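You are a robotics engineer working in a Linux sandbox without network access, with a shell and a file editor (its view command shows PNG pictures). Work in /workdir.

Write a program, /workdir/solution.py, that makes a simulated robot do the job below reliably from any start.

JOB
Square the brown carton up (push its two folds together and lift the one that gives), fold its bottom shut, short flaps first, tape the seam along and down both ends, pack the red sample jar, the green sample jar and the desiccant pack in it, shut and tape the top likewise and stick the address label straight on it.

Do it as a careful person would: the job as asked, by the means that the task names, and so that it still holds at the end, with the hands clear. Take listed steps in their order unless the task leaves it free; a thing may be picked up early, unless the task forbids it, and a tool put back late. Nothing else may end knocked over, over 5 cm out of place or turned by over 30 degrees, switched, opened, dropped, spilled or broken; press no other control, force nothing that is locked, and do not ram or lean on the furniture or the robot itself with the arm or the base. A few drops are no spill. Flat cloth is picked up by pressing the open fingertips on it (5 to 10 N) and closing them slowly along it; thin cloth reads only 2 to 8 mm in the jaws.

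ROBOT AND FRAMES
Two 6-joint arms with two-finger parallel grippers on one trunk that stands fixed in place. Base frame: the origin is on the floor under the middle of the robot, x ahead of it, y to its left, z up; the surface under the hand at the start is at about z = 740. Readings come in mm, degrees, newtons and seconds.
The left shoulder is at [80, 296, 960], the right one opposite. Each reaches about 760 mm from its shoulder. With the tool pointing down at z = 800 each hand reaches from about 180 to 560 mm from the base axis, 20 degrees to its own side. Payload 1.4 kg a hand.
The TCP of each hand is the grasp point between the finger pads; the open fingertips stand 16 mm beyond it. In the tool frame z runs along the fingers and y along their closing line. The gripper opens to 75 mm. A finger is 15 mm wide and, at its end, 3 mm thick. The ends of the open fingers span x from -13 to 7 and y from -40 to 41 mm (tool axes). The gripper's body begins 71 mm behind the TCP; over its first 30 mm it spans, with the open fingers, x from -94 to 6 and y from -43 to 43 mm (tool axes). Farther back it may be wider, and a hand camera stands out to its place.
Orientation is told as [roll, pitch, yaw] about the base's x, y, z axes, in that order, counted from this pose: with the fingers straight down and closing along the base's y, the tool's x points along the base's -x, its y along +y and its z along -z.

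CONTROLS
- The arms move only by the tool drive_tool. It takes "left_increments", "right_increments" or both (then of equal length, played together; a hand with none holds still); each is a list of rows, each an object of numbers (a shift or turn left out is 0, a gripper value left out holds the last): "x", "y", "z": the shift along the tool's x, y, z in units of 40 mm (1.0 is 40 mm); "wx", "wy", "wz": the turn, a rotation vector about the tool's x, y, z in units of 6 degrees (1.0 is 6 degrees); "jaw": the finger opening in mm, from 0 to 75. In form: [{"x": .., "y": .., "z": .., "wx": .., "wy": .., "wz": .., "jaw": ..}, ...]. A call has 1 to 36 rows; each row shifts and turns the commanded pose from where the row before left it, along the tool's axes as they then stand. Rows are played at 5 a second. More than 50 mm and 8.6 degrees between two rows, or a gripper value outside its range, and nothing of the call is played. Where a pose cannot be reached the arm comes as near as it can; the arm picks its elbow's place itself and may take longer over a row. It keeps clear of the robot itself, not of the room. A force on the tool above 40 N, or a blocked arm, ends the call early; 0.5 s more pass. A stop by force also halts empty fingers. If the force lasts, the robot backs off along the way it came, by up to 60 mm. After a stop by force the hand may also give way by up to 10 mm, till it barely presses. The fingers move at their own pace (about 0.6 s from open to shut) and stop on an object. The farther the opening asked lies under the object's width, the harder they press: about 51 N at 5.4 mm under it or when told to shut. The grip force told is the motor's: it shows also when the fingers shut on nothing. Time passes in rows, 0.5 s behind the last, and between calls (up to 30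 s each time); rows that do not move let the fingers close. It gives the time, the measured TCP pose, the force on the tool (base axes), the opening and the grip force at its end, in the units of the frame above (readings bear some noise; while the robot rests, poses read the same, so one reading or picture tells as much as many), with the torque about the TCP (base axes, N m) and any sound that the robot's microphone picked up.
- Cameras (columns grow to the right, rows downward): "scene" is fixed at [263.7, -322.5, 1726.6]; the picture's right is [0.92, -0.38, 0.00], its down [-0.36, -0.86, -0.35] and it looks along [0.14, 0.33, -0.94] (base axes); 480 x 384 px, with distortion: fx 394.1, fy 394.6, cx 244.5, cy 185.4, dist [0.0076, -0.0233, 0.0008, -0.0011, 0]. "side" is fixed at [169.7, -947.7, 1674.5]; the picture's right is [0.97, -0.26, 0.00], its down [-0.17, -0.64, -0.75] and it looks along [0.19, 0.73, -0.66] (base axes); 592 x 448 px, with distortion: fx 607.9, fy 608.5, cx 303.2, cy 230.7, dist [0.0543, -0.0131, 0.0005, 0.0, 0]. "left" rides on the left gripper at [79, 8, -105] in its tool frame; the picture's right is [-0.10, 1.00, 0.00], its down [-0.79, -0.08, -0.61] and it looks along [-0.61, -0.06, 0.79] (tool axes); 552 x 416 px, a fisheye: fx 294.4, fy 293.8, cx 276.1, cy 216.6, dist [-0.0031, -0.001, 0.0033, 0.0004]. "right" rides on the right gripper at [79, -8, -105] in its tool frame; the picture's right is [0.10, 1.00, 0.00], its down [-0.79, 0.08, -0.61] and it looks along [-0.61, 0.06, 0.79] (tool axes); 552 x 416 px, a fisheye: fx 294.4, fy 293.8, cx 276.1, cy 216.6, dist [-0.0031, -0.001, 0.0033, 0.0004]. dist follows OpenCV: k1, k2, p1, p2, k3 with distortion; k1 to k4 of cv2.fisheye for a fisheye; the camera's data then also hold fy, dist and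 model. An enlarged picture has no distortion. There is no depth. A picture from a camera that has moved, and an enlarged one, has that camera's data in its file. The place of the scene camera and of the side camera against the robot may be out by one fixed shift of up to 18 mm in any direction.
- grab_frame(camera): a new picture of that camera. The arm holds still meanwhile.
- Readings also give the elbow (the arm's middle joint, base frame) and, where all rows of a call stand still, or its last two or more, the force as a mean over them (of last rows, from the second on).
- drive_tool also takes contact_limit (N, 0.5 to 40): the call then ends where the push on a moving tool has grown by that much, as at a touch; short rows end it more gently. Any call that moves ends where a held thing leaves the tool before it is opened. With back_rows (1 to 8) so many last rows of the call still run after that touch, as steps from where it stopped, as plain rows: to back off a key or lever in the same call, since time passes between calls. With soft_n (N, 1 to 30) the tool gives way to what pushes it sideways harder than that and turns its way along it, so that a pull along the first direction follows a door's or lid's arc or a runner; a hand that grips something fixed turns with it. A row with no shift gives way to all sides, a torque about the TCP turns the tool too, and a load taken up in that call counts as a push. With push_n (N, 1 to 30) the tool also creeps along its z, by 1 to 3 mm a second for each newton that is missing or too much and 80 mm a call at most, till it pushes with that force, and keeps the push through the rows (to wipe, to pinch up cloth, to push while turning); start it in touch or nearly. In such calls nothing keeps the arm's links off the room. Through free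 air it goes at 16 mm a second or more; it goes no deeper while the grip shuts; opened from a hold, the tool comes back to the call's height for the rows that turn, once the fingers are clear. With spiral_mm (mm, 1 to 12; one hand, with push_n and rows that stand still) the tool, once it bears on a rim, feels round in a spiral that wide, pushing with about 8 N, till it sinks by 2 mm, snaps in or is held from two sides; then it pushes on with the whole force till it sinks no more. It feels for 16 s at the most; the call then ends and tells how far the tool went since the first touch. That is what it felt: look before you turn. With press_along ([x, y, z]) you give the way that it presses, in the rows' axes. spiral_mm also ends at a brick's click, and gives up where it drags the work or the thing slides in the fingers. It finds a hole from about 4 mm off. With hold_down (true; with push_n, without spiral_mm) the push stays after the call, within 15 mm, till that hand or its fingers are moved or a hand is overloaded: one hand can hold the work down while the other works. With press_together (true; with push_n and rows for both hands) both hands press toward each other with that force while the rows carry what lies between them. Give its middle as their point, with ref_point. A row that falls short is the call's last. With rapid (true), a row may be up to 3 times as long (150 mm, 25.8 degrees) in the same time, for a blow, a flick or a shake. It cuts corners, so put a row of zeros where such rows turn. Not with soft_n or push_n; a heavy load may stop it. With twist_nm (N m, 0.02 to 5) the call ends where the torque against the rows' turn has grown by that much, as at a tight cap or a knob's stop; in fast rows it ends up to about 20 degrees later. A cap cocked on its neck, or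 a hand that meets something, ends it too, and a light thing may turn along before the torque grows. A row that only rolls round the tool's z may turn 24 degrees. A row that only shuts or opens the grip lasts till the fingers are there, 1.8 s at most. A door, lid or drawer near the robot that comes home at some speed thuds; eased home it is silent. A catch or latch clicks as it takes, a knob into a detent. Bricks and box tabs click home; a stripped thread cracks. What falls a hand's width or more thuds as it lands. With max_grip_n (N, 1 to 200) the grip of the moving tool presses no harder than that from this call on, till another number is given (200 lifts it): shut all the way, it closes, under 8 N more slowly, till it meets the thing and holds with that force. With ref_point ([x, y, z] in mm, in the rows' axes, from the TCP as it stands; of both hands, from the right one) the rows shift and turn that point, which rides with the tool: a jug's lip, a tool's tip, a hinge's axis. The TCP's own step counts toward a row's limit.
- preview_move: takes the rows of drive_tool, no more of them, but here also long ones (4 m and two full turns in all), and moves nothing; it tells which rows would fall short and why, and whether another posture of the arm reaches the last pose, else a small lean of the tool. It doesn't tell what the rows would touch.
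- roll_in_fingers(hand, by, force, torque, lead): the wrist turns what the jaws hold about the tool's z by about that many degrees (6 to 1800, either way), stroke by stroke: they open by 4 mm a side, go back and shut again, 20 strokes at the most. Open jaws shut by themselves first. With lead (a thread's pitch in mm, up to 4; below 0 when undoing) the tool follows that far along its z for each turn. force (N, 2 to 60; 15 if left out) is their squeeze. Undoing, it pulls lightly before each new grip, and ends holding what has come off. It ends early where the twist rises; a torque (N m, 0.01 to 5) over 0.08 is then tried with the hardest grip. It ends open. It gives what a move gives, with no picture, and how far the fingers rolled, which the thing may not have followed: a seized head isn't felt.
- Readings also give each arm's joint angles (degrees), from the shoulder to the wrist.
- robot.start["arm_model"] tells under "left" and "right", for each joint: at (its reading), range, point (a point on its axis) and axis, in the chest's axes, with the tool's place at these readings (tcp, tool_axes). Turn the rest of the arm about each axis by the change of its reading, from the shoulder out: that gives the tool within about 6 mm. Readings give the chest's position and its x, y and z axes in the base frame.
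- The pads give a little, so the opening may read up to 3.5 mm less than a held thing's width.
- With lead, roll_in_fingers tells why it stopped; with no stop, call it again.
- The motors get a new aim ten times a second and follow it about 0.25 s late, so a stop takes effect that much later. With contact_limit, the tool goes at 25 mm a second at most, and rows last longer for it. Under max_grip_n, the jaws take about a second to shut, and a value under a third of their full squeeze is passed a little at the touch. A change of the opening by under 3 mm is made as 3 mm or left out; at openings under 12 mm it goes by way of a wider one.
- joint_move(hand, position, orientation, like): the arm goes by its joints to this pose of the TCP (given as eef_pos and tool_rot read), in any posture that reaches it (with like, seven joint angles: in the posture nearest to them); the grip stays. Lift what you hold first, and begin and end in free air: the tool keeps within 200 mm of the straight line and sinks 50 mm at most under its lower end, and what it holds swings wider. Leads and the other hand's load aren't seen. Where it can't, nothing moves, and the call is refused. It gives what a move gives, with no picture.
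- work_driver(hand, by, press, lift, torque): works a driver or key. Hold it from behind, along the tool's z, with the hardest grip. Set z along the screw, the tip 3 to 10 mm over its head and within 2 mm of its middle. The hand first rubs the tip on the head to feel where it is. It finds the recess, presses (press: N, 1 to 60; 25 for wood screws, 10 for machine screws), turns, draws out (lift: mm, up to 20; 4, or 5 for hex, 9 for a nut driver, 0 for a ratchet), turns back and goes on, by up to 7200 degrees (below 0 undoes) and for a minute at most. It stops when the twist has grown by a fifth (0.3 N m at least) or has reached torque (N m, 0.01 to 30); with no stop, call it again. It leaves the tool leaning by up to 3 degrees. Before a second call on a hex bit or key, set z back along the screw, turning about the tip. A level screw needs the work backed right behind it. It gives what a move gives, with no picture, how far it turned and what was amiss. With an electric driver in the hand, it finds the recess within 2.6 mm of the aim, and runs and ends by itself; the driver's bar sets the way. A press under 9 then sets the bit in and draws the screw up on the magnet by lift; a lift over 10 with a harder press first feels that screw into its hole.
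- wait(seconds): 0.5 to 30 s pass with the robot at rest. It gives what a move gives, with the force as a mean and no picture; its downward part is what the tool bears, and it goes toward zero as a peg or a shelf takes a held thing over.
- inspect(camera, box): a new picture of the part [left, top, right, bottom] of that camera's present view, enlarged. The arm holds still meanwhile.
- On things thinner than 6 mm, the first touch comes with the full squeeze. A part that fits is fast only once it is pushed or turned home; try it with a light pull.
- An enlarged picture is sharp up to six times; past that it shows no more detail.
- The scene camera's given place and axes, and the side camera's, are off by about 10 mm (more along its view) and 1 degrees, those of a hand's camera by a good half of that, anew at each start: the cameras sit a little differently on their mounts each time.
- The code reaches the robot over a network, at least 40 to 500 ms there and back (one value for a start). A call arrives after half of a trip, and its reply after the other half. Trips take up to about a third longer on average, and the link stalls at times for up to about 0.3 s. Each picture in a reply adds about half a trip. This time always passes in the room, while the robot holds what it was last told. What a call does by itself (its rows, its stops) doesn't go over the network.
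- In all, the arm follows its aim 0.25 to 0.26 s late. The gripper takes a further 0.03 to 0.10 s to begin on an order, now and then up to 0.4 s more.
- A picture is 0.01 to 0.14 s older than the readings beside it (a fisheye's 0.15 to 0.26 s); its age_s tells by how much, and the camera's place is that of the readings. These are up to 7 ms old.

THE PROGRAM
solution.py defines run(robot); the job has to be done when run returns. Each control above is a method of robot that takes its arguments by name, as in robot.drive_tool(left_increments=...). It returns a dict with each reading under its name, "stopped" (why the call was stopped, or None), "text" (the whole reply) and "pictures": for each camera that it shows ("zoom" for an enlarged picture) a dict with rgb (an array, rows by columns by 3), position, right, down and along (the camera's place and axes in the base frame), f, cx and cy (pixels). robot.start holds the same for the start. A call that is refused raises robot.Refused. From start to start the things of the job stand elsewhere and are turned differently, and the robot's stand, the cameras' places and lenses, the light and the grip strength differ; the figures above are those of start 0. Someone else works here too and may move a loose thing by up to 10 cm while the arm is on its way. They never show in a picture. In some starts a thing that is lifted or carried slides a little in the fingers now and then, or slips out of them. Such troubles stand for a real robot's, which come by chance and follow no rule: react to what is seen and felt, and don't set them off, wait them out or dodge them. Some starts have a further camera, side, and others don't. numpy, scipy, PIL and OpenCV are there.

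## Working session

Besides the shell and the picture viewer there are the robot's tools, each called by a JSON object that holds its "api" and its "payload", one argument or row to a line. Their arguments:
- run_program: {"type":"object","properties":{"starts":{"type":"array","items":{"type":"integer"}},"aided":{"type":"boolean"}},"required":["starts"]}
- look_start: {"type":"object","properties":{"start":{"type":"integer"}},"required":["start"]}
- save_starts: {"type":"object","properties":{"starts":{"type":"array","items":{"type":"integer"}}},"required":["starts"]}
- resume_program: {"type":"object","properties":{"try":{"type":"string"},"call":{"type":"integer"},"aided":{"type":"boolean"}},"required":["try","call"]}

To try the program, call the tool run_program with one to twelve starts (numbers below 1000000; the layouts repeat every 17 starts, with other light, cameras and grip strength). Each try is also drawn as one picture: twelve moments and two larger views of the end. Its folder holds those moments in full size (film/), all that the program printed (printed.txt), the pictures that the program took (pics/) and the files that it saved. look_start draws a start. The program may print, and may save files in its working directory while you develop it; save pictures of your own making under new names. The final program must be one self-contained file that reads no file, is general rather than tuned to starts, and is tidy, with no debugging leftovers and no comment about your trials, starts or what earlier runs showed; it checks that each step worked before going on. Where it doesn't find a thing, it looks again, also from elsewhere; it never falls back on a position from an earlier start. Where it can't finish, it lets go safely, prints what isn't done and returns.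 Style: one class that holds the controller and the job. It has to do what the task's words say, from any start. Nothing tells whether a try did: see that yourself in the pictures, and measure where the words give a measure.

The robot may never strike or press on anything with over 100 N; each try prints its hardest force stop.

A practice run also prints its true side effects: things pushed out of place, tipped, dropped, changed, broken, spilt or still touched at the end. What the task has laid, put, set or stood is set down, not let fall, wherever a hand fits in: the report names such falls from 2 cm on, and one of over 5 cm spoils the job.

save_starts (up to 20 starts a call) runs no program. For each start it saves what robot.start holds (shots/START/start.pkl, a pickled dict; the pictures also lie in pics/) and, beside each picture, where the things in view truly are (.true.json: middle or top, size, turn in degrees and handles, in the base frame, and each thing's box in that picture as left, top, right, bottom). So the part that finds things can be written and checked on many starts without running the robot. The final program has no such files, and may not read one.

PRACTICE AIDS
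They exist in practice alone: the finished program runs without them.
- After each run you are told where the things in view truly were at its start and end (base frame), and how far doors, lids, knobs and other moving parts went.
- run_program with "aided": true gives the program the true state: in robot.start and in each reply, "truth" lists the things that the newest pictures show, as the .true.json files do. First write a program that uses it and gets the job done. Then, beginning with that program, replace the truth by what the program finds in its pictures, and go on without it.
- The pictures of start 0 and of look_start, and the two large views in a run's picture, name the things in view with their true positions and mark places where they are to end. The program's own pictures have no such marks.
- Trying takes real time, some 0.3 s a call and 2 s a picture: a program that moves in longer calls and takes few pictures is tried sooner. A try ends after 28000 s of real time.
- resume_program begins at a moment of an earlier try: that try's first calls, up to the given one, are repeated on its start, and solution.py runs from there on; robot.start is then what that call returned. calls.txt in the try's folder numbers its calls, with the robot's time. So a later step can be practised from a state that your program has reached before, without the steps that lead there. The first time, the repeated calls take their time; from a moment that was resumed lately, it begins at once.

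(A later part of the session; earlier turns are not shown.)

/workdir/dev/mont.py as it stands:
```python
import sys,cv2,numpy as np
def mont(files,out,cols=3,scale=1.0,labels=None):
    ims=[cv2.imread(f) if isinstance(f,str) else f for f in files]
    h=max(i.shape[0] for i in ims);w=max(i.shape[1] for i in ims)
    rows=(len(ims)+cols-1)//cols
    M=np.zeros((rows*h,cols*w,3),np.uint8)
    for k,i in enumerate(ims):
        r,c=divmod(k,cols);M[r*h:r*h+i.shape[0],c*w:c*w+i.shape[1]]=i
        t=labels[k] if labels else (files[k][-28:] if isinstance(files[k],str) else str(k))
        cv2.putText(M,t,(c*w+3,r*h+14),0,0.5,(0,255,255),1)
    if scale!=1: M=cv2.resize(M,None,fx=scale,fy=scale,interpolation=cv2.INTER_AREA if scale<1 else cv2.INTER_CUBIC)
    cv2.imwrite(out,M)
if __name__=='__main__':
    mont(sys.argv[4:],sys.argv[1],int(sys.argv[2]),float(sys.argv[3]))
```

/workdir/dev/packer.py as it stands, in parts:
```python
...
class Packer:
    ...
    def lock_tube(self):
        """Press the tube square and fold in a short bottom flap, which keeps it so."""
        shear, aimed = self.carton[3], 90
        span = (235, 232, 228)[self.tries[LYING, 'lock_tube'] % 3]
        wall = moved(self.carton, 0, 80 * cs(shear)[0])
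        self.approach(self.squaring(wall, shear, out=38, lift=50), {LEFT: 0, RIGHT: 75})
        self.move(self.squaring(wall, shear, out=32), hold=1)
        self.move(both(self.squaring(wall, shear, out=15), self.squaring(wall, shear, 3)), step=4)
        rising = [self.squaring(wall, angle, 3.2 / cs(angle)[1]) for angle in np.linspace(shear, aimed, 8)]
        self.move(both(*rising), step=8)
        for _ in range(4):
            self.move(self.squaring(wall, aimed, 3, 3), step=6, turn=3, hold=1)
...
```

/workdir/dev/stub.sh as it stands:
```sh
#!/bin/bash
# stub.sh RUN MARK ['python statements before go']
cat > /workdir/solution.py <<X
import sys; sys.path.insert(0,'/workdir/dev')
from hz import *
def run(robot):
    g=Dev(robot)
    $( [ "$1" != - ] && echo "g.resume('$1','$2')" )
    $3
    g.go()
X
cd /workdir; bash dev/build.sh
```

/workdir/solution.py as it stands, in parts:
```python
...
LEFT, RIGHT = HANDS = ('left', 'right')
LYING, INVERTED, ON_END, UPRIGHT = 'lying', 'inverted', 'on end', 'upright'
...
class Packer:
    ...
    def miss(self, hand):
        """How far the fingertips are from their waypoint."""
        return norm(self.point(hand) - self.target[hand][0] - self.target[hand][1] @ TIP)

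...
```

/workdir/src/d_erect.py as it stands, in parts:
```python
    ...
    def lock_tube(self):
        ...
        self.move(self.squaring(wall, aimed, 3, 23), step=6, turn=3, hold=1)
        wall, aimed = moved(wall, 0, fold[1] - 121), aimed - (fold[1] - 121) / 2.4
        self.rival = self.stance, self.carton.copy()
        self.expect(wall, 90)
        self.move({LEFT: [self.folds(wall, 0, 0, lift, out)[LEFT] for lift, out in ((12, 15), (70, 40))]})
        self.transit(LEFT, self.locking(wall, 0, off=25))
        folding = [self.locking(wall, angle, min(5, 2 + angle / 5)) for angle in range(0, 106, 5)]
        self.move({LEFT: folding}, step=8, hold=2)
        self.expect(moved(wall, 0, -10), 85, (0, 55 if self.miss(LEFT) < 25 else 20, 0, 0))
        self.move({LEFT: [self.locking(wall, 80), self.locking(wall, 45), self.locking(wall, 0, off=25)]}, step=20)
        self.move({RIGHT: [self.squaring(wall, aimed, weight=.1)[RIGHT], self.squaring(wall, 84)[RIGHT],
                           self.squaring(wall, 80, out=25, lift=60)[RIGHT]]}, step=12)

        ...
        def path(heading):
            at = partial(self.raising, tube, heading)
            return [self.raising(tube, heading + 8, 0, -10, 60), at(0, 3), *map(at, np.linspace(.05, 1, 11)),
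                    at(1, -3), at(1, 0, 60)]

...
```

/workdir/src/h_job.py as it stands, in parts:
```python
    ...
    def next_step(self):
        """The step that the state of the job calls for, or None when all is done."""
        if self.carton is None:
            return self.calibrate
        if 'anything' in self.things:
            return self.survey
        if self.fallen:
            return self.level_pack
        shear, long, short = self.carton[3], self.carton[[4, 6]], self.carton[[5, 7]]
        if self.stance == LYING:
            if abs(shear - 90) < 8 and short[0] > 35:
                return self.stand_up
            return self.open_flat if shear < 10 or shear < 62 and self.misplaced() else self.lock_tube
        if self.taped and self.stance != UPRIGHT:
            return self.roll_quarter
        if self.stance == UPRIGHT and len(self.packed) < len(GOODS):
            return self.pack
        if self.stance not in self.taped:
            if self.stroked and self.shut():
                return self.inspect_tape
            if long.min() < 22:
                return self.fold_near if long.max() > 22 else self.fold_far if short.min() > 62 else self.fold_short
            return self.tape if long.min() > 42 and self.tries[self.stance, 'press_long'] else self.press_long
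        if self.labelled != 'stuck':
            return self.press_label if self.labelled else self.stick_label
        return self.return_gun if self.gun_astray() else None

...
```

```bash
cd /workdir; for r in 104_start80 104_start83 104_start78; do sed -n '/-> lock_tube/,/-> fold_far/p' runs/$r/log.txt | cut -c1-150 | grep -v "1217\|1218" | tail -n +5; done; echo;  for f in runs/10[1-6]_*/log.txt; do echo -n "$(dirname $f | cut -c6-) "; grep  -A1 'lock_tube:[0-9]* .*lbf' $f | head -2 | sed 's/#[0-9]* lock_tube:[0-9]*//;s/er=.*//;s/tip=.*e=/e=/' | tr '\n' ' '; echo; done
```

```text
#182 lock_tube:1193 rw=30 [ 442.6 -200.7  -88.2] z=784 tilt=0
#182 lock_tube:1193 l tip=[412.3 -16.5 742.1] e=[-4.9  1.6 -1.8] er=[ 0.   0.8 -0.5] F=[-2.2  4.4  3.9] w=0.0
#182 lock_tube:1193 r tip=[ 423.9 -338.   812.6] e=[-3.1  8.1  0.3] er=[2.2 1.4 0. ] F=[ 3.4 -3.5 -1.2] w=75.0
#184 lock_tube:1194 rw=88 [ 442.7 -131.7  -86.2] z=832 tilt=4
#184 lock_tube:1194 l tip=[412.3 -17.6 742.1] e=[-4.8  0.6 -1.8] er=[ 0.1  0.9 -0.5] F=[-1.3  3.4  4.2] w=0.0
#184 lock_tube:1194 r tip=[ 423.8 -215.5  901.7] e=[0.3 4.4 6.5] er=[ 2.2 -0.   0.2] F=[ 3.2 -3.2  2.4] w=75.0
#186 lock_tube:1196 rw=89 [ 442.2 -135.7  -87.2] z=824 tilt=0
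#186 lock_tube:1196 l tip=[412.3 -17.7 742.2] e=[-4.9  0.4 -1.7] er=[ 0.   1.  -0.5] F=[-1.5  2.6  3.6] w=0.0
#186 lock_tube:1196 r tip=[ 422.5 -224.2  884.8] e=[-1.2  0.1 -1.1] er=[-1.1 -0.2  0.3] F=[ 0.1 -1.9  2.7] w=75.0
#188 lock_tube:1196 rw=90 [ 442.2 -135.2  -87.2] z=824 tilt=0
#188 lock_tube:1196 l tip=[412.3 -17.7 742.2] e=[-4.9  0.4 -1.7] er=[ 0.   1.  -0.5] F=[-1.4  2.2  3.6] w=0.0
#188 lock_tube:1196 r tip=[ 423.1 -223.   884.8] e=[-0.4 -4.1 -1. ] er=[-0.8 -0.3  0.2] F=[ 1.4 -2.7  3.1] w=75.0
#190 lock_tube:1196 rw=92 [ 442.2 -131.7  -87.2] z=824 tilt=0
#190 lock_tube:1196 l tip=[412.3 -17.7 742.2] e=[-4.9  0.4 -1.7] er=[ 0.   1.  -0.5] F=[-1.5  2.3  4.4] w=0.0
#190 lock_tube:1196 r tip=[ 422.5 -218.6  884.2] e=[-0.9 -3.9 -1.4] er=[-0.5  0.   0.1] F=[ 1.9 -3.2  2.3] w=75.0
#192 lock_tube:1204 rw=93 [ 442.1 -130.7  -87.2] z=824 tilt=0
#192 lock_tube:1204 l tip=[412.6 -17.5 742.1] e=[-4.6  0.6 -1.8] er=[ 0.1  0.9 -0.4] F=[-0.8  2.4  3.3] w=0.0
#192 lock_tube:1204 r tip=[ 422.7 -214.7  885.6] e=[-0.7 -0.1  0. ] er=[-0.4 -0.1  0.3] F=[ 1.4 -3.  22.4] w=75.1
#194 lock_tube:1208 rw=93 [ 441.6 -130.7  -87.2] z=824 tilt=0
#194 lock_tube:1208 l tip=[418.6  18.9 809.3] e=[ 2.3 -0.6 -4.7] er=[-0.1 -0.   0.6] F=[ 1.9 -2.2 -2.6] w=0.0
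#197 lock_tube:1210 lbf=82 rw=92 [ 456.2 -132.   -93.2] z=824 tilt=0
#197 lock_tube:1210 l tip=[399.2 -74.7 770.4] e=[ -6.9  15.3 -10.9] er=[3.9 1.6 0.3] F=[-7.5  4.5  2.2] w=0.0
#199 lock_tube:1212 lbf=42 rw=93 [ 456.7 -132.   -93.2] z=824 tilt=0
#199 lock_tube:1212 l tip=[324.   -1.2 778.7] e=[ 2.   0.2 -3.3] er=[ 0.1 -0.   0.6] F=[ 0.7 -1.5  0.5] w=0.0
#201 lock_tube:1213 fbf=-4 lbf=42 rw=82 [ 454.6 -130.5  -94.2] z=825 tilt=1
#201 lock_tube:1213 r tip=[ 419.5 -272.8  948.4] e=[-1.3 -1.1 -3.3] er=[-0.4  1.  -0.5] F=[1.5 0.9 0. ] w=75.0
#206 seen [ 453 -130   -4   83    0   55    1    2] | lbf=42 rw=82 [ 454.6 -130.5  -94.2] z=825 tilt=1
#206 t=424 -> stand_up
#218 seen [ 441 -235   90   99    3   43   -2    3] | fbf=-4 lbf=42 rw=82 [ 441.  -232.7  -89.2] z=871 tilt=90
#218 t=446 -> fold_short
#229 seen [ 448 -233   90   91    2   76    1  100] | lbf=75 rbf=92 rw=88 [ 448.1 -234.1  -90.2] z=871 tilt=90
#229 t=476 -> fold_far
#93 lock_tube:1193 rw=37 [ 456.6 -179.1  -95.2] z=792 tilt=0
#93 lock_tube:1193 l tip=[446.    2.4 743.2] e=[-5.7  3.3 -0.7] er=[ 0.1  1.2 -0.4] F=[-3.4  5.5  4.1] w=0.0
#93 lock_tube:1193 r tip=[ 422.5 -309.8  828.3] e=[-0.   8.5  0.4] er=[ 2.4  0.7 -0.4] F=[ 5.1 -3.3 -1.4] w=75.1
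#95 lock_tube:1194 rw=89 [ 464.2 -114.   -94.2] z=832 tilt=4
#95 lock_tube:1194 l tip=[445.9   1.6 742.9] e=[-5.8  2.5 -0.9] er=[ 0.1  1.4 -0.2] F=[-1.6  4.8  3.5] w=0.0
#95 lock_tube:1194 r tip=[ 434.8 -194.2  899.9] e=[1.4 7.6 4.8] er=[ 2.6 -0.2  0.3] F=[ 0.  -2.1  0.2] w=75.1
#97 lock_tube:1196 rw=90 [ 463.8 -118.5  -94.2] z=824 tilt=0
#97 lock_tube:1196 l tip=[446.2   1.4 743.2] e=[-5.5  2.3 -0.6] er=[ 0.1  1.4 -0.2] F=[-2.3  4.4  3.6] w=0.0
#97 lock_tube:1196 r tip=[ 433.3 -204.4  885.2] e=[ 0.2  1.9 -0.7] er=[-1.1 -0.1  0.6] F=[-0.8 -1.4  1.1] w=75.1
#99 lock_tube:1196 rw=90 [ 463.8 -118.5  -94.2] z=824 tilt=0
#99 lock_tube:1196 l tip=[446.2   1.4 743.2] e=[-5.5  2.3 -0.6] er=[ 0.1  1.4 -0.2] F=[-2.8  3.8  3.7] w=0.0
#99 lock_tube:1196 r tip=[ 433.6 -203.1  884.8] e=[ 0.1 -1.6 -1. ] er=[-1.1 -0.   0.5] F=[-0.9 -1.9  2.2] w=75.1
#101 lock_tube:1196 rw=92 [ 463.8 -116.   -94.2] z=824 tilt=0
#101 lock_tube:1196 l tip=[446.2   1.4 743.2] e=[-5.5  2.3 -0.6] er=[ 0.1  1.4 -0.2] F=[-2.4  5.5  4.3] w=0.0
#101 lock_tube:1196 r tip=[ 434.3 -199.6  884.7] e=[ 0.5 -1.6 -0.8] er=[-1.1 -0.2  0.5] F=[-0.1 -2.3  2.1] w=75.1
#103 lock_tube:1204 rw=93 [ 463.7 -115.   -94.2] z=824 tilt=0
#103 lock_tube:1204 l tip=[445.8   0.9 743.1] e=[-5.9  1.8 -0.7] er=[ 0.2  1.4 -0.2] F=[-1.5  4.6  3.8] w=0.0
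#103 lock_tube:1204 r tip=[ 434.8 -197.1  886.6] e=[1.  0.8 0.9] er=[-0.8 -0.1  0.3] F=[-0.7 -1.1 22.6] w=75.1
#105 lock_tube:1208 rw=93 [ 463.7 -115.   -94.2] z=824 tilt=0
#105 lock_tube:1208 l tip=[455.3  36.7 809. ] e=[-0.2 -1.1 -4.9] er=[0.4 0.3 0.2] F=[ 1.  -0.6 -1.3] w=0.0
#108 lock_tube:1210 lbf=90 rw=92 [ 473.8 -117.4  -98.2] z=824 tilt=0
#108 lock_tube:1210 l tip=[435.4 -60.6 787.1] e=[2.9 9.3 5.1] er=[ 1.2 -0.6  1.3] F=[-6.7  3.5  1. ] w=0.0
#110 lock_tube:1212 lbf=90 rw=92 [ 474.3 -117.4  -98.2] z=824 tilt=0
#110 lock_tube:1212 l tip=[356.8  31.4 778.1] e=[-2.6  2.8 -3.7] er=[0.7 0.7 0.4] F=[-2.8 -0.4 -1.9] w=0.0
#112 lock_tube:1213 lbf=50 rw=85 [ 472.2 -114.9  -99.2] z=824 tilt=1
#112 lock_tube:1213 r tip=[ 427.  -249.6  950.3] e=[ 2.4  2.1 -1.5] er=[ 0.   0.8 -0. ] F=[ 4.3 -0.4  2. ] w=75.1
#117 seen [ 471 -115   -9   84    2   55   -1    3] | lbf=50 rw=85 [ 472.2 -114.9  -99.2] z=824 tilt=1
#117 t=245 -> stand_up
#129 seen [ 441 -166   93   97    3   51   -4    1] | lbf=50 rw=85 [ 440.4 -163.4  -87.2] z=871 tilt=90
#129 t=269 -> fold_short
#141 seen [ 445 -164   93   94    1   82   -2   85] | lbf=94 rbf=95 rw=88 [ 444.9 -163.3  -88.2] z=871 tilt=90
#141 t=301 -> fold_far
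#106 lock_tube:1193 rw=36 [ 432.8 -202.1  -91.7] z=792 tilt=0
#106 lock_tube:1193 l tip=[410.  -21.2 739. ] e=[-8.1  2.1 -4.8] er=[ 0.2  1.  -0.5] F=[-2.1  4.   4. ] w=0.0
#106 lock_tube:1193 r tip=[ 408.2 -334.5  826.4] e=[-2.2  8.5  0.2] er=[2.4 1.4 0.2] F=[ 3.6 -2.5  0.3] w=74.9
#108 lock_tube:1194 rw=90 [ 437.1 -138.1  -90.7] z=831 tilt=4
#108 lock_tube:1194 l tip=[406.7 -24.  738.5] e=[-11.3  -0.6  -5.2] er=[ 0.2  1.5 -0.9] F=[-0.9  1.8  2.6] w=0.0
#108 lock_tube:1194 r tip=[ 413.9 -218.1  898. ] e=[0.4 6.9 2.9] er=[2.3 0.3 0.3] F=[ 5.8 -3.1  1. ] w=74.9
#110 lock_tube:1196 rw=90 [ 437.  -143.1  -90.7] z=824 tilt=0
#110 lock_tube:1196 l tip=[407.  -24.3 738.9] e=[-11.   -0.9  -4.9] er=[ 0.2  1.5 -0.9] F=[-1.9  1.8  2.2] w=0.0
#110 lock_tube:1196 r tip=[ 414.1 -230.   884.7] e=[ 0.7 -0.5 -1.2] er=[-1.1  0.   0.6] F=[-3.7 -0.3  0.2] w=74.9
#112 lock_tube:1196 rw=90 [ 437.  -143.1  -90.7] z=824 tilt=0
#112 lock_tube:1196 l tip=[406.7 -24.5 739. ] e=[-11.3  -1.1  -4.8] er=[ 0.1  1.6 -1. ] F=[-2.9  2.3  3.3] w=0.0
#112 lock_tube:1196 r tip=[ 414.7 -229.6  884.1] e=[ 1.1 -4.2 -1.6] er=[-1.1 -0.1  0.5] F=[ 0.  -1.7  1.4] w=74.9
#114 lock_tube:1196 rw=92 [ 437.1 -140.6  -90.7] z=824 tilt=0
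#114 lock_tube:1196 l tip=[406.7 -24.5 739. ] e=[-11.3  -1.1  -4.8] er=[ 0.1  1.6 -1. ] F=[-3.5  3.3  2.8] w=0.0
#114 lock_tube:1196 r tip=[ 414.6 -224.8  883.2] e=[ 1.  -3.  -2.4] er=[-1.1 -0.   0.7] F=[ 1.  -1.6  1.9] w=74.9
#116 lock_tube:1204 rw=92 [ 437.1 -139.6  -90.7] z=824 tilt=0
#116 lock_tube:1204 l tip=[406.4 -24.3 738.1] e=[-11.6  -0.9  -5.6] er=[ 0.2  1.7 -1. ] F=[-1.8  2.9  2.8] w=0.0
#116 lock_tube:1204 r tip=[ 414.4 -223.8  884.3] e=[ 0.8 -2.1 -1.4] er=[-0.8  0.   0.6] F=[-0.4 -1.  21.5] w=75.2
#118 lock_tube:1208 rw=92 [ 437.1 -139.6  -90.7] z=824 tilt=0
#118 lock_tube:1208 l tip=[419.8  12.  807.6] e=[ 0.5 -0.2 -6.3] er=[ 0.2  0.  -0.1] F=[ 1.3 -1.4 -1.5] w=0.0
#121 lock_tube:1210 lbf=103 rw=92 [ 437.1 -139.6  -90.7] z=824 tilt=0
#121 lock_tube:1210 l tip=[406.7 -93.3 788.4] e=[3.1 3.8 6.1] er=[-0.4 -1.1  0.7] F=[-4.5  1.   1.2] w=0.0
#123 lock_tube:1212 lbf=52 rw=92 [ 437.1 -139.6  -90.7] z=824 tilt=0
#123 lock_tube:1212 l tip=[321.   -4.  780.1] e=[-2.9 -0.5 -1.8] er=[ 0.2 -0.1 -0.1] F=[-1.3 -1.9 -3.8] w=0.0
#125 lock_tube:1213 lbf=52 rw=86 [ 438.6 -135.2  -91.7] z=824 tilt=1
#125 lock_tube:1213 r tip=[ 408.7 -280.2  950.4] e=[ 0.7 -1.6 -1.3] er=[-0.3  1.2 -0.1] F=[ 3.4 -0.3  0.1] w=74.9
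#130 seen [ 439 -135   -1   87    1   53   -2    2] | lbf=52 rw=86 [ 438.6 -135.2  -91.7] z=824 tilt=1
#130 t=274 -> stand_up
#142 seen [ 437 -172   89   96    1   53   -2    1] | lbf=52 rw=85 [ 433.7 -172.6  -91.7] z=871 tilt=90
#142 t=296 -> fold_short
#154 seen [ 441 -168   88   93   -1   85   -2   85] | lbf=95 rbf=97 rw=88 [ 438.7 -169.2  -92.7] z=871 tilt=90
#154 t=327 -> fold_far

101_start53  lbf=110 rw=90 [ 483.1 -190.   -98.7] z=824 tilt=0  l e=[ 7.  -0.2 10.5]  
101_start60  lbf=109 rw=90 [ 460.2 -118.2  -89.4] z=824 tilt=0  l e=[5.8 0.6 6.8]  
101_start63  lbf=108 rw=91 [ 436.5 -116.9  -90.4] z=824 tilt=0  l e=[4.1 1.8 8.7]  
101_start65  lbf=111 rw=92 [451.9 -65.8 -89.5] z=824 tilt=0  l e=[6.8 1.8 9.6]  
101_start66  lbf=110 rw=92 [ 468.6 -111.9  -95.5] z=824 tilt=0  l e=[ 6.7  1.8 10.1]  
101_start67  lbf=114 rw=92 [ 467.4 -117.8  -93.8] z=824 tilt=0  l e=[ 8.   1.1 10.4]  
101_start68  lbf=109 rw=91 [ 451.2 -132.9  -90.7] z=824 tilt=0  l e=[ 5.2 -0.1  9.6]  
101_start69  lbf=109 rw=92 [ 457.  -106.8  -90.8] z=824 tilt=0  l e=[6.  2.7 7.9]  
101_start70  lbf=109 rw=91 [ 484.  -197.2 -100.5] z=824 tilt=0  l e=[ 6.4 -0.3 10.9]  
101_start71  lbf=108 rw=91 [ 430.1 -168.3  -86.1] z=824 tilt=0  l e=[4.6 1.4 8.4]  
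101_start72  lbf=107 rw=90 [ 448.5 -113.2  -90.2] z=824 tilt=0  l e=[4.2 2.3 6.3]  
101_start73  lbf=108 rw=92 [ 455.1 -113.5  -89.9] z=824 tilt=0  l e=[ 6.3  1.6 10.4]  
102_start65 
102_start70 
103_start8 
104_start53  lbf=110 rw=91 [ 452.8 -207.4  -96.7] z=824 tilt=0  l e=[ 5.4 -0.2  8.9]  
104_start65  lbf=110 rw=91 [449.3 -66.3 -89.5] z=824 tilt=0  l e=[5.1 1.  9.8]  
104_start70  lbf=109 rw=92 [ 485.2 -204.6  -99.4] z=824 tilt=0  l e=[ 7.2  0.6 10.3]  
104_start74  lbf=108 rw=92 [451.9 -89.1 -87.5] z=824 tilt=0  l e=[4.3 1.8 7.5]  
104_start75  lbf=99 rw=92 [ 449.  -146.2  -91.2] z=824 tilt=0  l e=[2.4 4.5 6.3]  
104_start76  lbf=106 rw=90 [ 451.4 -123.2  -91.4] z=824 tilt=0  l e=[3.9 0.7 6. ]  
104_start78  lbf=103 rw=92 [ 437.1 -139.6  -90.7] z=824 tilt=0  l e=[3.1 3.8 6.1]  
104_start79  lbf=108 rw=92 [ 452.5 -111.9  -91.4] z=824 tilt=0  l e=[4.1 1.8 6.4]  
104_start80  lbf=82 rw=92 [ 456.2 -132.   -93.2] z=824 tilt=0  l e=[ -6.9  15.3 -10.9]  
104_start81  lbf=110 rw=92 [ 453.4 -162.   -89.1] z=824 tilt=0  l e=[6.  2.  9.3]  
104_start83  lbf=90 rw=92 [ 473.8 -117.4  -98.2] z=824 tilt=0  l e=[2.9 9.3 5.1]  
104_start84  lbf=114 rw=92 [ 451.  -122.9  -87. ] z=824 tilt=0  l e=[ 7.4  0.7 11.7]  
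105_start77 
105_start87 
106_start100  lbf=110 rw=92 [ 460.  -102.6  -93.1] z=824 tilt=0  l e=[7.6 1.3 7.9]  
106_start75  lbf=108 rw=92 [ 451.1 -174.7  -89.3] z=824 tilt=0  l e=[5.1 3.7 7.8]  
106_start80  lbf=111 rw=91 [ 462.3 -187.1  -91.1] z=824 tilt=0  l e=[ 4.6  1.2 10.1]  
106_start85  lbf=106 rw=92 [ 455.7 -126.9  -89.2] z=824 tilt=0  l e=[5.1 5.2 8.3]  
106_start86  lbf=108 rw=92 [ 455.2 -106.4  -89.6] z=824 tilt=0  l e=[4.7 2.8 8.4]  
106_start88  lbf=109 rw=92 [ 425.1 -170.1  -84.8] z=824 tilt=0  l e=[4.6 2.9 8.4]  
106_start89  lbf=111 rw=92 [ 454.9 -111.5  -89.5] z=824 tilt=0  l e=[5.6 2.8 8.8]  
106_start90  lbf=107 rw=92 [ 457.3 -109.9  -89.9] z=824 tilt=0  l e=[5.4 4.2 6.7]  
106_start94  lbf=107 rw=91 [ 454.2 -122.1  -88.3] z=824 tilt=0  l e=[4.  1.  8.7]  
106_start95  lbf=110 rw=90 [ 433.2 -140.5  -88.7] z=824 tilt=0  l e=[5.7 2.1 8.1]  
106_start98  lbf=105 rw=90 [ 452.1 -172.9  -90.8] z=824 tilt=0  l e=[4.  3.  9.4]  
106_start99  lbf=107 rw=92 [446.9 -70.8 -88.4] z=824 tilt=0  l e=[3.2 2.4 7.2]  
```

```bash
cd /workdir; cat > /tmp/e.py <<'X'
import sys; sys.path.insert(0,'/workdir/dev'); from ed import *
sub('/workdir/src/d_erect.py',"55 if self.miss(LEFT) < 25 else 20","55 if self.miss(LEFT) < 17 else 30",1)
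sub('/workdir/src/h_job.py',"if abs(shear - 90) < 8 and short[0] > 35:","if abs(shear - 90) < 4.5 + self.tries[LYING, 'lock_tube'] and short[0] > 42:",1)
X
python3 /tmp/e.py; bash dev/stub.sh - - "g.most=6; g.until=lambda g,n:n=='fold_far'"; cat solution.py
```

```text
import sys; sys.path.insert(0,'/workdir/dev')
from hz import *
def run(robot):
    g=Dev(robot)
    
    g.most=6; g.until=lambda g,n:n=='fold_far'
    g.go()
```

{"api": "run_program", "payload": {
  "starts": [105,80],
  "aided": true
}}

```text
start 105: the program ran to its end; ended at 349 s after 165 calls; force stops 0; side effects: none; picture: runs/108_start105/film.png
truly, at the start (base frame, mm): red sample jar middle [260.0, 90.0, 760.0], turned 144.0 degrees; brown carton inside top [435.0, -118.0, 823.0], turned -131.0 degrees; green sample jar middle [371.0, 293.0, 760.0], turned -78.0 degrees; desiccant pack middle [374.0, 79.0, 752.0], turned 29.0 degrees; address label middle [514.0, 126.0, 815.0], turned -112.0 degrees; brown carton back bottom flap middle [295.0, -209.0, 751.0], turned to 0.0 degrees (shut 90.0, open 0.0); brown carton front bottom flap middle [399.0, -88.0, 742.0], turned to 0.0 degrees (shut 90.0, open 0.0); brown carton left bottom flap middle [425.0, -63.0, 748.0], turned to 0.0 degrees (shut 90.0, open 0.0); label feeder middle [538.0, 116.0, 777.0], turned -112.0 degrees; brown carton right bottom flap middle [275.0, -238.0, 745.0], turned to -0.0 degrees (shut 90.0, open 0.0); brown carton back wall middle [364.0, -268.0, 751.0], turned to 178.0 degrees (shut 90.0, open 0.0); brown carton left wall middle [491.0, -120.0, 748.0], turned to 2.0 degrees (shut 90.0, open 0.0); brown carton right wall middle [341.0, -295.0, 745.0], turned to 2.0 degrees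 (shut 90.0, open 0.0); brown carton back top flap middle [434.0, -328.0, 751.0], turned to 0.0 degrees (shut 90.0, open 0.0); brown carton front top flap middle [538.0, -206.0, 742.0], turned to 0.0 degrees (shut 90.0, open 0.0); brown carton left top flap middle [558.0, -177.0, 748.0], turned to 0.0 degrees (shut 90.0, open 0.0)
truly, at the end (base frame, mm): brown carton middle [363.0, -216.0, 871.0], turned -93.0 degrees; red sample jar middle [260.0, 90.0, 760.0], turned 144.0 degrees; brown carton inside top [444.0, -220.0, 916.0], turned -93.0 degrees; green sample jar middle [371.0, 293.0, 760.0], turned -78.0 degrees; desiccant pack middle [357.0, 180.0, 752.0], turned 59.0 degrees; address label middle [514.0, 126.0, 815.0], turned -112.0 degrees; brown carton front bottom flap middle [362.0, -216.0, 963.0], turned to -1.4 degrees (shut 90.0, open 0.0); brown carton right bottom flap middle [442.0, -300.0, 913.0], turned to 97.1 degrees (shut 90.0, open 0.0); brown carton left bottom flap middle [446.0, -147.0, 914.0], turned to 95.8 degrees (shut 90.0, open 0.0); brown carton back bottom flap middle [527.0, -231.0, 963.0], turned to -1.4 degrees (shut 90.0, open 0.0); label feeder middle [538.0, 116.0, 777.0], turned -112.0 degrees; brown carton right wall middle [438.0, -340.0, 871.0], turned to 87.6 degrees (shut 90.0, open 0.0); brown carton left wall middle [450.0, -107.0, 871.0], turned to 87.6 degrees (shut 90.0, open 0.0); brown carton back wall middle [526.0, -231.0, 871.0], turned to 92.4 degrees (shut 90.0, open 0.0); brown carton front top flap middle [363.0, -216.0, 780.0], turned to 0.3 degrees (shut 90.0, open 0.0)
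truly, parts that move: brown carton back bottom flap turns from 90 (shut) to 0 (open) degrees: 0 at the start, -2.1 to 1.3 on the way, -1.4 at the end; brown carton front bottom flap turns from 90 (shut) to 0 (open) degrees: 0 at the start, -2.7 to 0.1 on the way, -1.4 at the end; brown carton left bottom flap turns from 90 (shut) to 0 (open) degrees: 0 at the start, 0 to 138.3 on the way, 95.8 at the end; brown carton right bottom flap turns from 90 (shut) to 0 (open) degrees: -0 at the start, -0 to 138 on the way, 97.1 at the end; brown carton back wall turns from 90 (shut) to 0 (open) degrees: 178 at the start, 85.5 to 178 on the way, 92.4 at the end; brown carton left wall turns from 90 (shut) to 0 (open) degrees: 2 at the start, 2 to 94.6 on the way, 87.6 at the end; brown carton right wall turns from 90 (shut) to 0 (open) degrees: 2 at the start, 2 to 94.5 on the way, 87.6 at the end; brown carton back top flap turns from 90 (shut) to 0 (open) degrees: 0 at the start, 0 to 1.1 on the way, 1.1 at the end

start 80: the program ran to its end; ended at 329 s after 161 calls; force stops 0; side effects: none; picture: runs/108_start80/film.png
truly, at the start (base frame, mm): brown carton middle [463.0, -155.0, 742.0], turned -7.0 degrees; red sample jar middle [401.0, 271.0, 760.0], turned -14.0 degrees; brown carton inside top [458.0, -200.0, 823.0], turned -7.0 degrees; green sample jar middle [405.0, 54.0, 760.0], turned 136.0 degrees; desiccant pack middle [381.0, 156.0, 752.0], turned -98.0 degrees; address label middle [569.0, 68.0, 815.0], turned -109.0 degrees; brown carton left wall middle [428.0, -151.0, 748.0], turned to 2.0 degrees (shut 90.0, open 0.0); brown carton left bottom flap middle [418.0, -238.0, 748.0], turned to 0.0 degrees (shut 90.0,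 open 0.0); brown carton left top flap middle [439.0, -64.0, 748.0], turned to 0.0 degrees (shut 90.0, open 0.0); label feeder middle [593.0, 59.0, 777.0], turned -109.0 degrees; brown carton front bottom flap middle [453.0, -246.0, 742.0], turned to 0.0 degrees (shut 90.0, open 0.0); brown carton front top flap middle [474.0, -65.0, 742.0], turned to 0.0 degrees (shut 90.0, open 0.0); brown carton back wall middle [622.0, -174.0, 751.0], turned to 178.0 degrees (shut 90.0, open 0.0); brown carton back top flap middle [633.0, -83.0, 751.0], turned to 0.0 degrees (shut 90.0, open 0.0); brown carton back bottom flap middle [611.0, -265.0, 751.0], turned to 0.0 degrees (shut 90.0, open 0.0)
truly, at the end (base frame, mm): brown carton middle [361.0, -223.0, 871.0], turned -93.0 degrees; red sample jar middle [401.0, 271.0, 760.0], turned -14.0 degrees; brown carton inside top [443.0, -228.0, 916.0], turned -93.0 degrees; green sample jar middle [453.0, 100.0, 760.0], turned 136.0 degrees; desiccant pack middle [381.0, 156.0, 752.0], turned -98.0 degrees; address label middle [569.0, 68.0, 815.0], turned -109.0 degrees; brown carton front bottom flap middle [360.0, -223.0, 963.0], turned to -1.4 degrees (shut 90.0, open 0.0); brown carton right bottom flap middle [440.0, -308.0, 915.0], turned to 94.1 degrees (shut 90.0, open 0.0); brown carton left bottom flap middle [445.0, -155.0, 916.0], turned to 93.3 degrees (shut 90.0, open 0.0); brown carton back bottom flap middle [525.0, -240.0, 963.0], turned to -1.4 degrees (shut 90.0, open 0.0); brown carton right wall middle [436.0, -348.0, 871.0], turned to 87.6 degrees (shut 90.0, open 0.0); brown carton left wall middle [450.0, -115.0, 871.0], turned to 87.6 degrees (shut 90.0, open 0.0); label feeder middle [593.0, 59.0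, 777.0], turned -109.0 degrees; brown carton back wall middle [524.0, -240.0, 871.0], turned to 92.4 degrees (shut 90.0, open 0.0); brown carton front top flap middle [361.0, -223.0, 780.0], turned to 0.3 degrees (shut 90.0, open 0.0)
truly, parts that move: brown carton left wall turns from 90 (shut) to 0 (open) degrees: 2 at the start, 2 to 94.3 on the way, 87.6 at the end; brown carton left bottom flap turns from 90 (shut) to 0 (open) degrees: 0 at the start, 0 to 138.8 on the way, 93.3 at the end; brown carton left top flap turns from 90 (shut) to 0 (open) degrees: 0 at the start, 0 to 0.4 on the way, 0.2 at the end; brown carton front bottom flap turns from 90 (shut) to 0 (open) degrees: 0 at the start, -2.6 to 0.1 on the way, -1.4 at the end; brown carton front top flap turns from 90 (shut) to 0 (open) degrees: 0 at the start, 0 to 1.5 on the way, 0.3 at the end; brown carton back wall turns from 90 (shut) to 0 (open) degrees: 178 at the start, 85.7 to 178 on the way, 92.4 at the end; brown carton back top flap turns from 90 (shut) to 0 (open) degrees: 0 at the start, 0 to 1.1 on the way, 1.1 at the end; brown carton back bottom flap turns from 90 (shut) to 0 (open) degrees: 0 at the start, -2.2 to 0.5 on the way, -1.4 at the end
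```

```bash
cd /workdir; for r in 108_start105 108_start80; do sed -n '/-> lock_tube/,/-> fold_far/p' runs/$r/log.txt | cut -c1-150 | tail -n +5 | grep -v "l tip.*w=0.0XX"; done; grep "seen\|->" runs/108_start105/log.txt | head -20 | cut -c1-140; P=runs/107_start105/pics; python3 dev/mont.py /tmp/m.png 3 0.8 $P/121_zoom.png $P/127_left.png $P/128_right.png $P/146_zoom.png $P/147_left.png $P/148_right.png
```

```text
#117 lock_tube:1225 rw=35 [ 448.1 -250.5  -89.1] z=790 tilt=0
#117 lock_tube:1225 l tip=[422.  -69.1 744.1] e=[-2.1  4.9  0.2] er=[ 0.2  0.4 -0.1] F=[-4.   6.5  6.3] w=0.0
#117 lock_tube:1225 r tip=[ 426.9 -385.9  822.1] e=[-2.1 10.4 -0.1] er=[ 2.9  1.2 -0.1] F=[ 5.  -4.   0.1] w=74.5
#119 lock_tube:1227 rw=91 [ 448.7 -183.   -89.1] z=828 tilt=2
#119 lock_tube:1227 l tip=[422.2 -70.2 745.3] e=[-1.8  3.7  1.5] er=[ 0.4  0.8 -0. ] F=[-1.4  4.9  5.8] w=0.0
#119 lock_tube:1227 r tip=[ 427.7 -267.7  897.6] e=[0.5 8.  2.4] er=[2.5 0.7 0.1] F=[ 5.6 -3.5 -0.1] w=75.0
#121 lock_tube:1229 rw=91 [ 449.2 -185.5  -88.1] z=824 tilt=0
#121 lock_tube:1229 l tip=[422.2 -70.4 745.4] e=[-1.8  3.6  1.5] er=[0.4 0.8 0.1] F=[-0.6  4.3  5.1] w=0.0
#121 lock_tube:1229 r tip=[ 427.8 -274.7  885.6] e=[ 0.3  5.4 -0.4] er=[-0.4 -0.   0.1] F=[-3.9 -0.5  0.4] w=74.8
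#123 lock_tube:1229 rw=91 [ 449.2 -185.5  -88.1] z=824 tilt=0
#123 lock_tube:1229 l tip=[422.2 -70.4 745.4] e=[-1.8  3.6  1.5] er=[0.4 0.8 0.1] F=[-0.4  4.4  6.2] w=0.0
#123 lock_tube:1229 r tip=[ 427.8 -275.   885.6] e=[ 0.4  2.2 -0.4] er=[-0.4 -0.   0.1] F=[-2.6 -1.5  1.7] w=74.5
#125 lock_tube:1229 rw=92 [ 449.2 -185.   -88.1] z=824 tilt=0
#125 lock_tube:1229 l tip=[422.2 -70.4 745.4] e=[-1.8  3.6  1.5] er=[0.4 0.8 0.1] F=[-1.   4.2  6.5] w=0.0
#125 lock_tube:1229 r tip=[ 428.1 -273.8  885.5] e=[ 0.7  0.2 -0.3] er=[-0.4 -0.   0.2] F=[-0.6 -1.8  2.3] w=74.8
#127 lock_tube:1237 rw=92 [ 449.2 -184.   -88.1] z=824 tilt=0
#127 lock_tube:1237 l tip=[421.9 -69.7 744. ] e=[-2.1  4.2  0.2] er=[0.5 0.9 0.1] F=[0.5 4.9 4.6] w=0.0
#127 lock_tube:1237 r tip=[ 427.8 -271.8  886.5] e=[0.5 2.2 0.6] er=[-0.2  0.1  0.3] F=[ 1.4 -2.3 22.8] w=75.0
#129 lock_tube:1241 rw=92 [ 449.2 -184.   -88.1] z=824 tilt=0
#129 lock_tube:1241 l tip=[424.6 -35.  807.8] e=[ 1.  -1.8 -6.2] er=[ 0.5 -0.3  0.2] F=[ 2.7 -2.5 -0.8] w=0.0
#132 lock_tube:1244 lbf=107 rw=92 [ 449.7 -184.   -89.1] z=824 tilt=0
#132 lock_tube:1244 l tip=[ 418.  -140.2  789.9] e=[5.8 2.9 7.6] er=[-0.4 -0.9  0.7] F=[-3.8  1.8  0.9] w=0.0
#134 lock_tube:1246 lbf=55 rw=92 [ 449.7 -184.   -89.1] z=824 tilt=0
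#134 lock_tube:1246 l tip=[329.  -54.1 778.8] e=[ 0.  -1.2 -3.1] er=[0.1 0.3 0.6] F=[ 0.3 -1.4 -3.8] w=0.0
#136 lock_tube:1247 lbf=55 rw=86 [ 448.7 -181.5  -89.1] z=824 tilt=1
#136 lock_tube:1247 r tip=[ 424.4 -324.1  947.6] e=[ 0.6  0.3 -4.2] er=[-0.2  1.  -0.3] F=[ 1.2 -0.9 -1.1] w=74.5
#141 seen [ 448 -183    0   87    2   55    0    2] | lbf=55 rw=86 [ 448.7 -181.5  -89.1] z=824 tilt=1
#141 t=293 -> stand_up
#153 seen [ 439 -231   88   95    5   55   -3    3] | lbf=55 rw=85 [ 439.6 -229.   -92.1] z=871 tilt=90
#153 t=316 -> fold_short
#165 seen [ 441 -226   87   93    3   80    0   85] | lbf=96 rbf=97 rw=88 [ 443.6 -226.   -93.1] z=871 tilt=90
#165 t=348 -> fold_far
#117 lock_tube:1225 rw=33 [ 458.  -256.7  -91.1] z=788 tilt=0
#117 lock_tube:1225 l tip=[433.6 -73.8 740.9] e=[-7.2  0.9 -2.9] er=[ 0.5  0.9 -0.9] F=[-2.2  3.6  2.1] w=0.0
#117 lock_tube:1225 r tip=[ 429.9 -390.9  817.8] e=[-4.1  7.8 -1.7] er=[2.2 1.5 0.1] F=[ 7.2 -5.8 -1.3] w=74.8
#119 lock_tube:1227 rw=90 [ 459.4 -188.6  -91.1] z=828 tilt=2
#119 lock_tube:1227 l tip=[432.9 -73.8 740.4] e=[-7.9  0.8 -3.4] er=[ 0.5  1.4 -0.7] F=[-1.   4.   2.2] w=0.0
#119 lock_tube:1227 r tip=[ 433.4 -270.3  896.1] e=[-3.2  6.1  1. ] er=[2.5 0.9 0.3] F=[ 0.7 -2.8 -0.3] w=75.0
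#121 lock_tube:1229 rw=90 [ 460.  -191.6  -90.1] z=824 tilt=0
#121 lock_tube:1229 l tip=[432.8 -74.  740.5] e=[-7.9  0.6 -3.2] er=[ 0.4  1.5 -0.5] F=[-1.6  3.4  2.3] w=0.0
#121 lock_tube:1229 r tip=[ 434.8 -277.9  886.1] e=[-2.   2.9  0.2] er=[-0.8 -0.1  0.6] F=[-3.9  0.   2.6] w=74.8
#123 lock_tube:1237 rw=90 [ 460.  -191.6  -90.1] z=824 tilt=0
#123 lock_tube:1237 l tip=[433.4 -74.5 741.1] e=[-7.4  0.2 -2.7] er=[ 0.4  1.4 -0.5] F=[-1.   2.1  2.4] w=0.0
#123 lock_tube:1237 r tip=[ 435.4 -277.2  886.5] e=[-1.3  3.4  0.5] er=[-0.1  0.2  0.5] F=[-2.  -0.2 22.4] w=75.0
#125 lock_tube:1241 rw=90 [ 460.  -191.6  -90.1] z=824 tilt=0
#125 lock_tube:1241 l tip=[443.6 -39.3 809.6] e=[ 1.7 -2.1 -4.4] er=[-0.1  0.4  0.3] F=[ 3.9 -2.  -1.9] w=0.0
#128 lock_tube:1244 lbf=112 rw=90 [ 460.5 -191.6  -90.1] z=824 tilt=0
#128 lock_tube:1244 l tip=[ 433.5 -144.8  790.2] e=[7.  2.  7.9] er=[-1.  -0.7  0.2] F=[-4.4  3.9  0.5] w=0.0
#130 lock_tube:1246 lbf=57 rw=90 [ 460.5 -191.6  -90.1] z=824 tilt=0
#130 lock_tube:1246 l tip=[348.3 -52.8 778.8] e=[ 1.6  0.5 -3.2] er=[-0.1  0.2  0.5] F=[-1.1 -0.6 -2.1] w=0.0
#132 lock_tube:1247 lbf=57 rw=87 [ 459.  -195.6  -91.1] z=824 tilt=0
#132 lock_tube:1247 r tip=[ 430.5 -328.5  946.9] e=[-1.  -0.3 -4.8] er=[-0.3  1.1 -0.3] F=[ 3.2 -0.9  1.3] w=74.6
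#137 seen [ 459 -196   -1   87    0   55    2    2] | lbf=57 rw=87 [ 459.  -195.6  -91.1] z=824 tilt=0?
#137 t=276 -> stand_up
#149 seen [ 441 -232   88   95    3   55    0    3] | lbf=57 rw=86 [ 440.6 -230.5  -92.1] z=871 tilt=90
#149 t=298 -> fold_short
#161 seen [ 443 -231   87   92   -1   80    2   85] | lbf=93 rbf=94 rw=88 [ 444.1 -230.4  -92.1] z=871 tilt=90
#161 t=329 -> fold_far
#0 t=0 -> calibrate
#38 t=75 -> survey
#45 seen [ 415 -211  -41    1    3    1    2    1] | [ 415.6 -210.  -131.1] z=746 tilt=0?
#45 t=86 -> open_flat
#82 seen [ 417 -206  -19    1    1    1    1    1] | [ 417.6 -206.5 -109.1] z=746 tilt=0?
#82 t=169 -> open_flat
#93 seen [ 447 -277    1    0    0    2    0    1] | [ 448.  -275.5  -89.1] z=746 tilt=0?
#93 t=196 -> open_flat
#109 seen [ 447 -259    1   33    6    2    1    5] | [ 448.5 -258.5  -88.1] z=786 tilt=0?
#109 t=238 -> lock_tube
#141 seen [ 448 -183    0   87    2   55    0    2] | lbf=55 rw=86 [ 448.7 -181.5  -89.1] z=824 tilt=1
#141 t=293 -> stand_up
#153 seen [ 439 -231   88   95    5   55   -3    3] | lbf=55 rw=85 [ 439.6 -229.   -92.1] z=871 tilt=90
#153 t=316 -> fold_short
#165 seen [ 441 -226   87   93    3   80    0   85] | lbf=96 rbf=97 rw=88 [ 443.6 -226.   -93.1] z=871 tilt=90
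#165 t=348 -> fold_far
```

View /tmp/m.png

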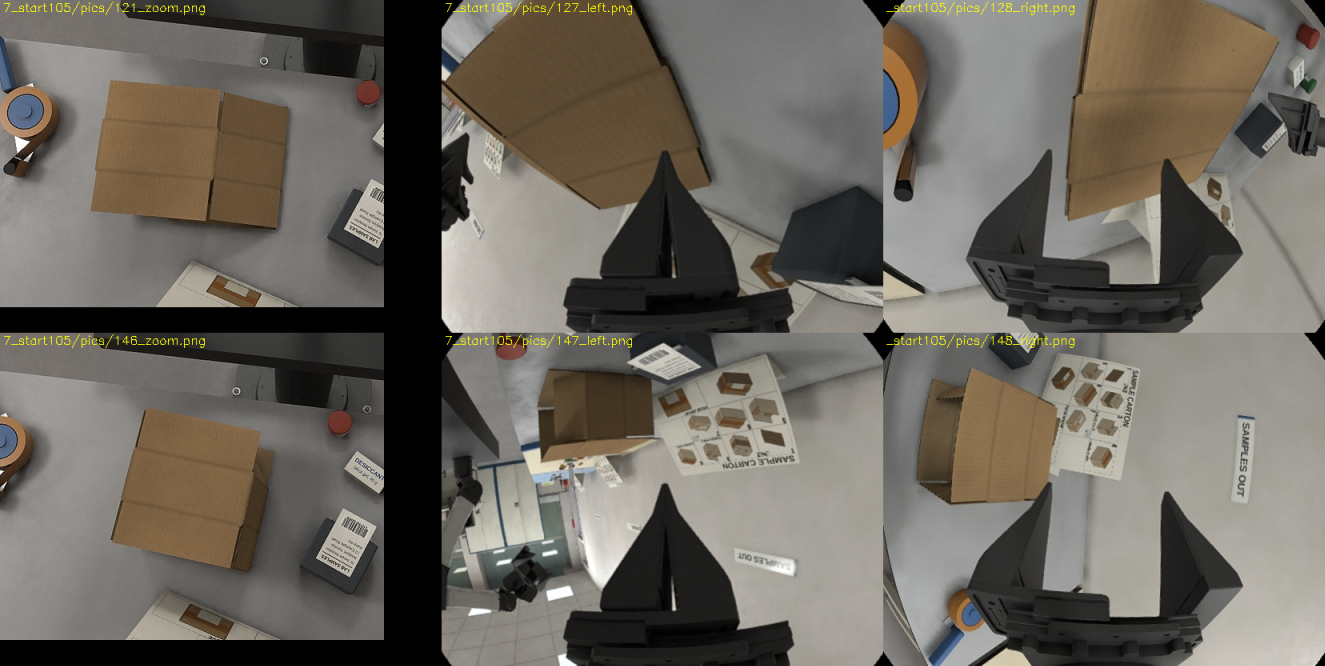

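```bash
cd /workdir; cat > /tmp/e.py <<'X'
import sys; sys.path.insert(0,'/workdir/dev'); from ed import *
sub('/workdir/src/d_erect.py',"span = (235, 232, 228)[","span = (231, 234.5, 237)[",1)
X
python3 /tmp/e.py; bash dev/stub.sh - - "g.most=6; g.until=lambda g,n:n=='fold_far'"; sed -i 's/span = (231, 234.5, 237)/span = (231, 226, 234.5)/' dev/packer.py; grep -n "span = (" dev/packer.py
```

```text
1221:        span = (231, 226, 234.5)[self.tries[LYING, 'lock_tube'] % 3]
```

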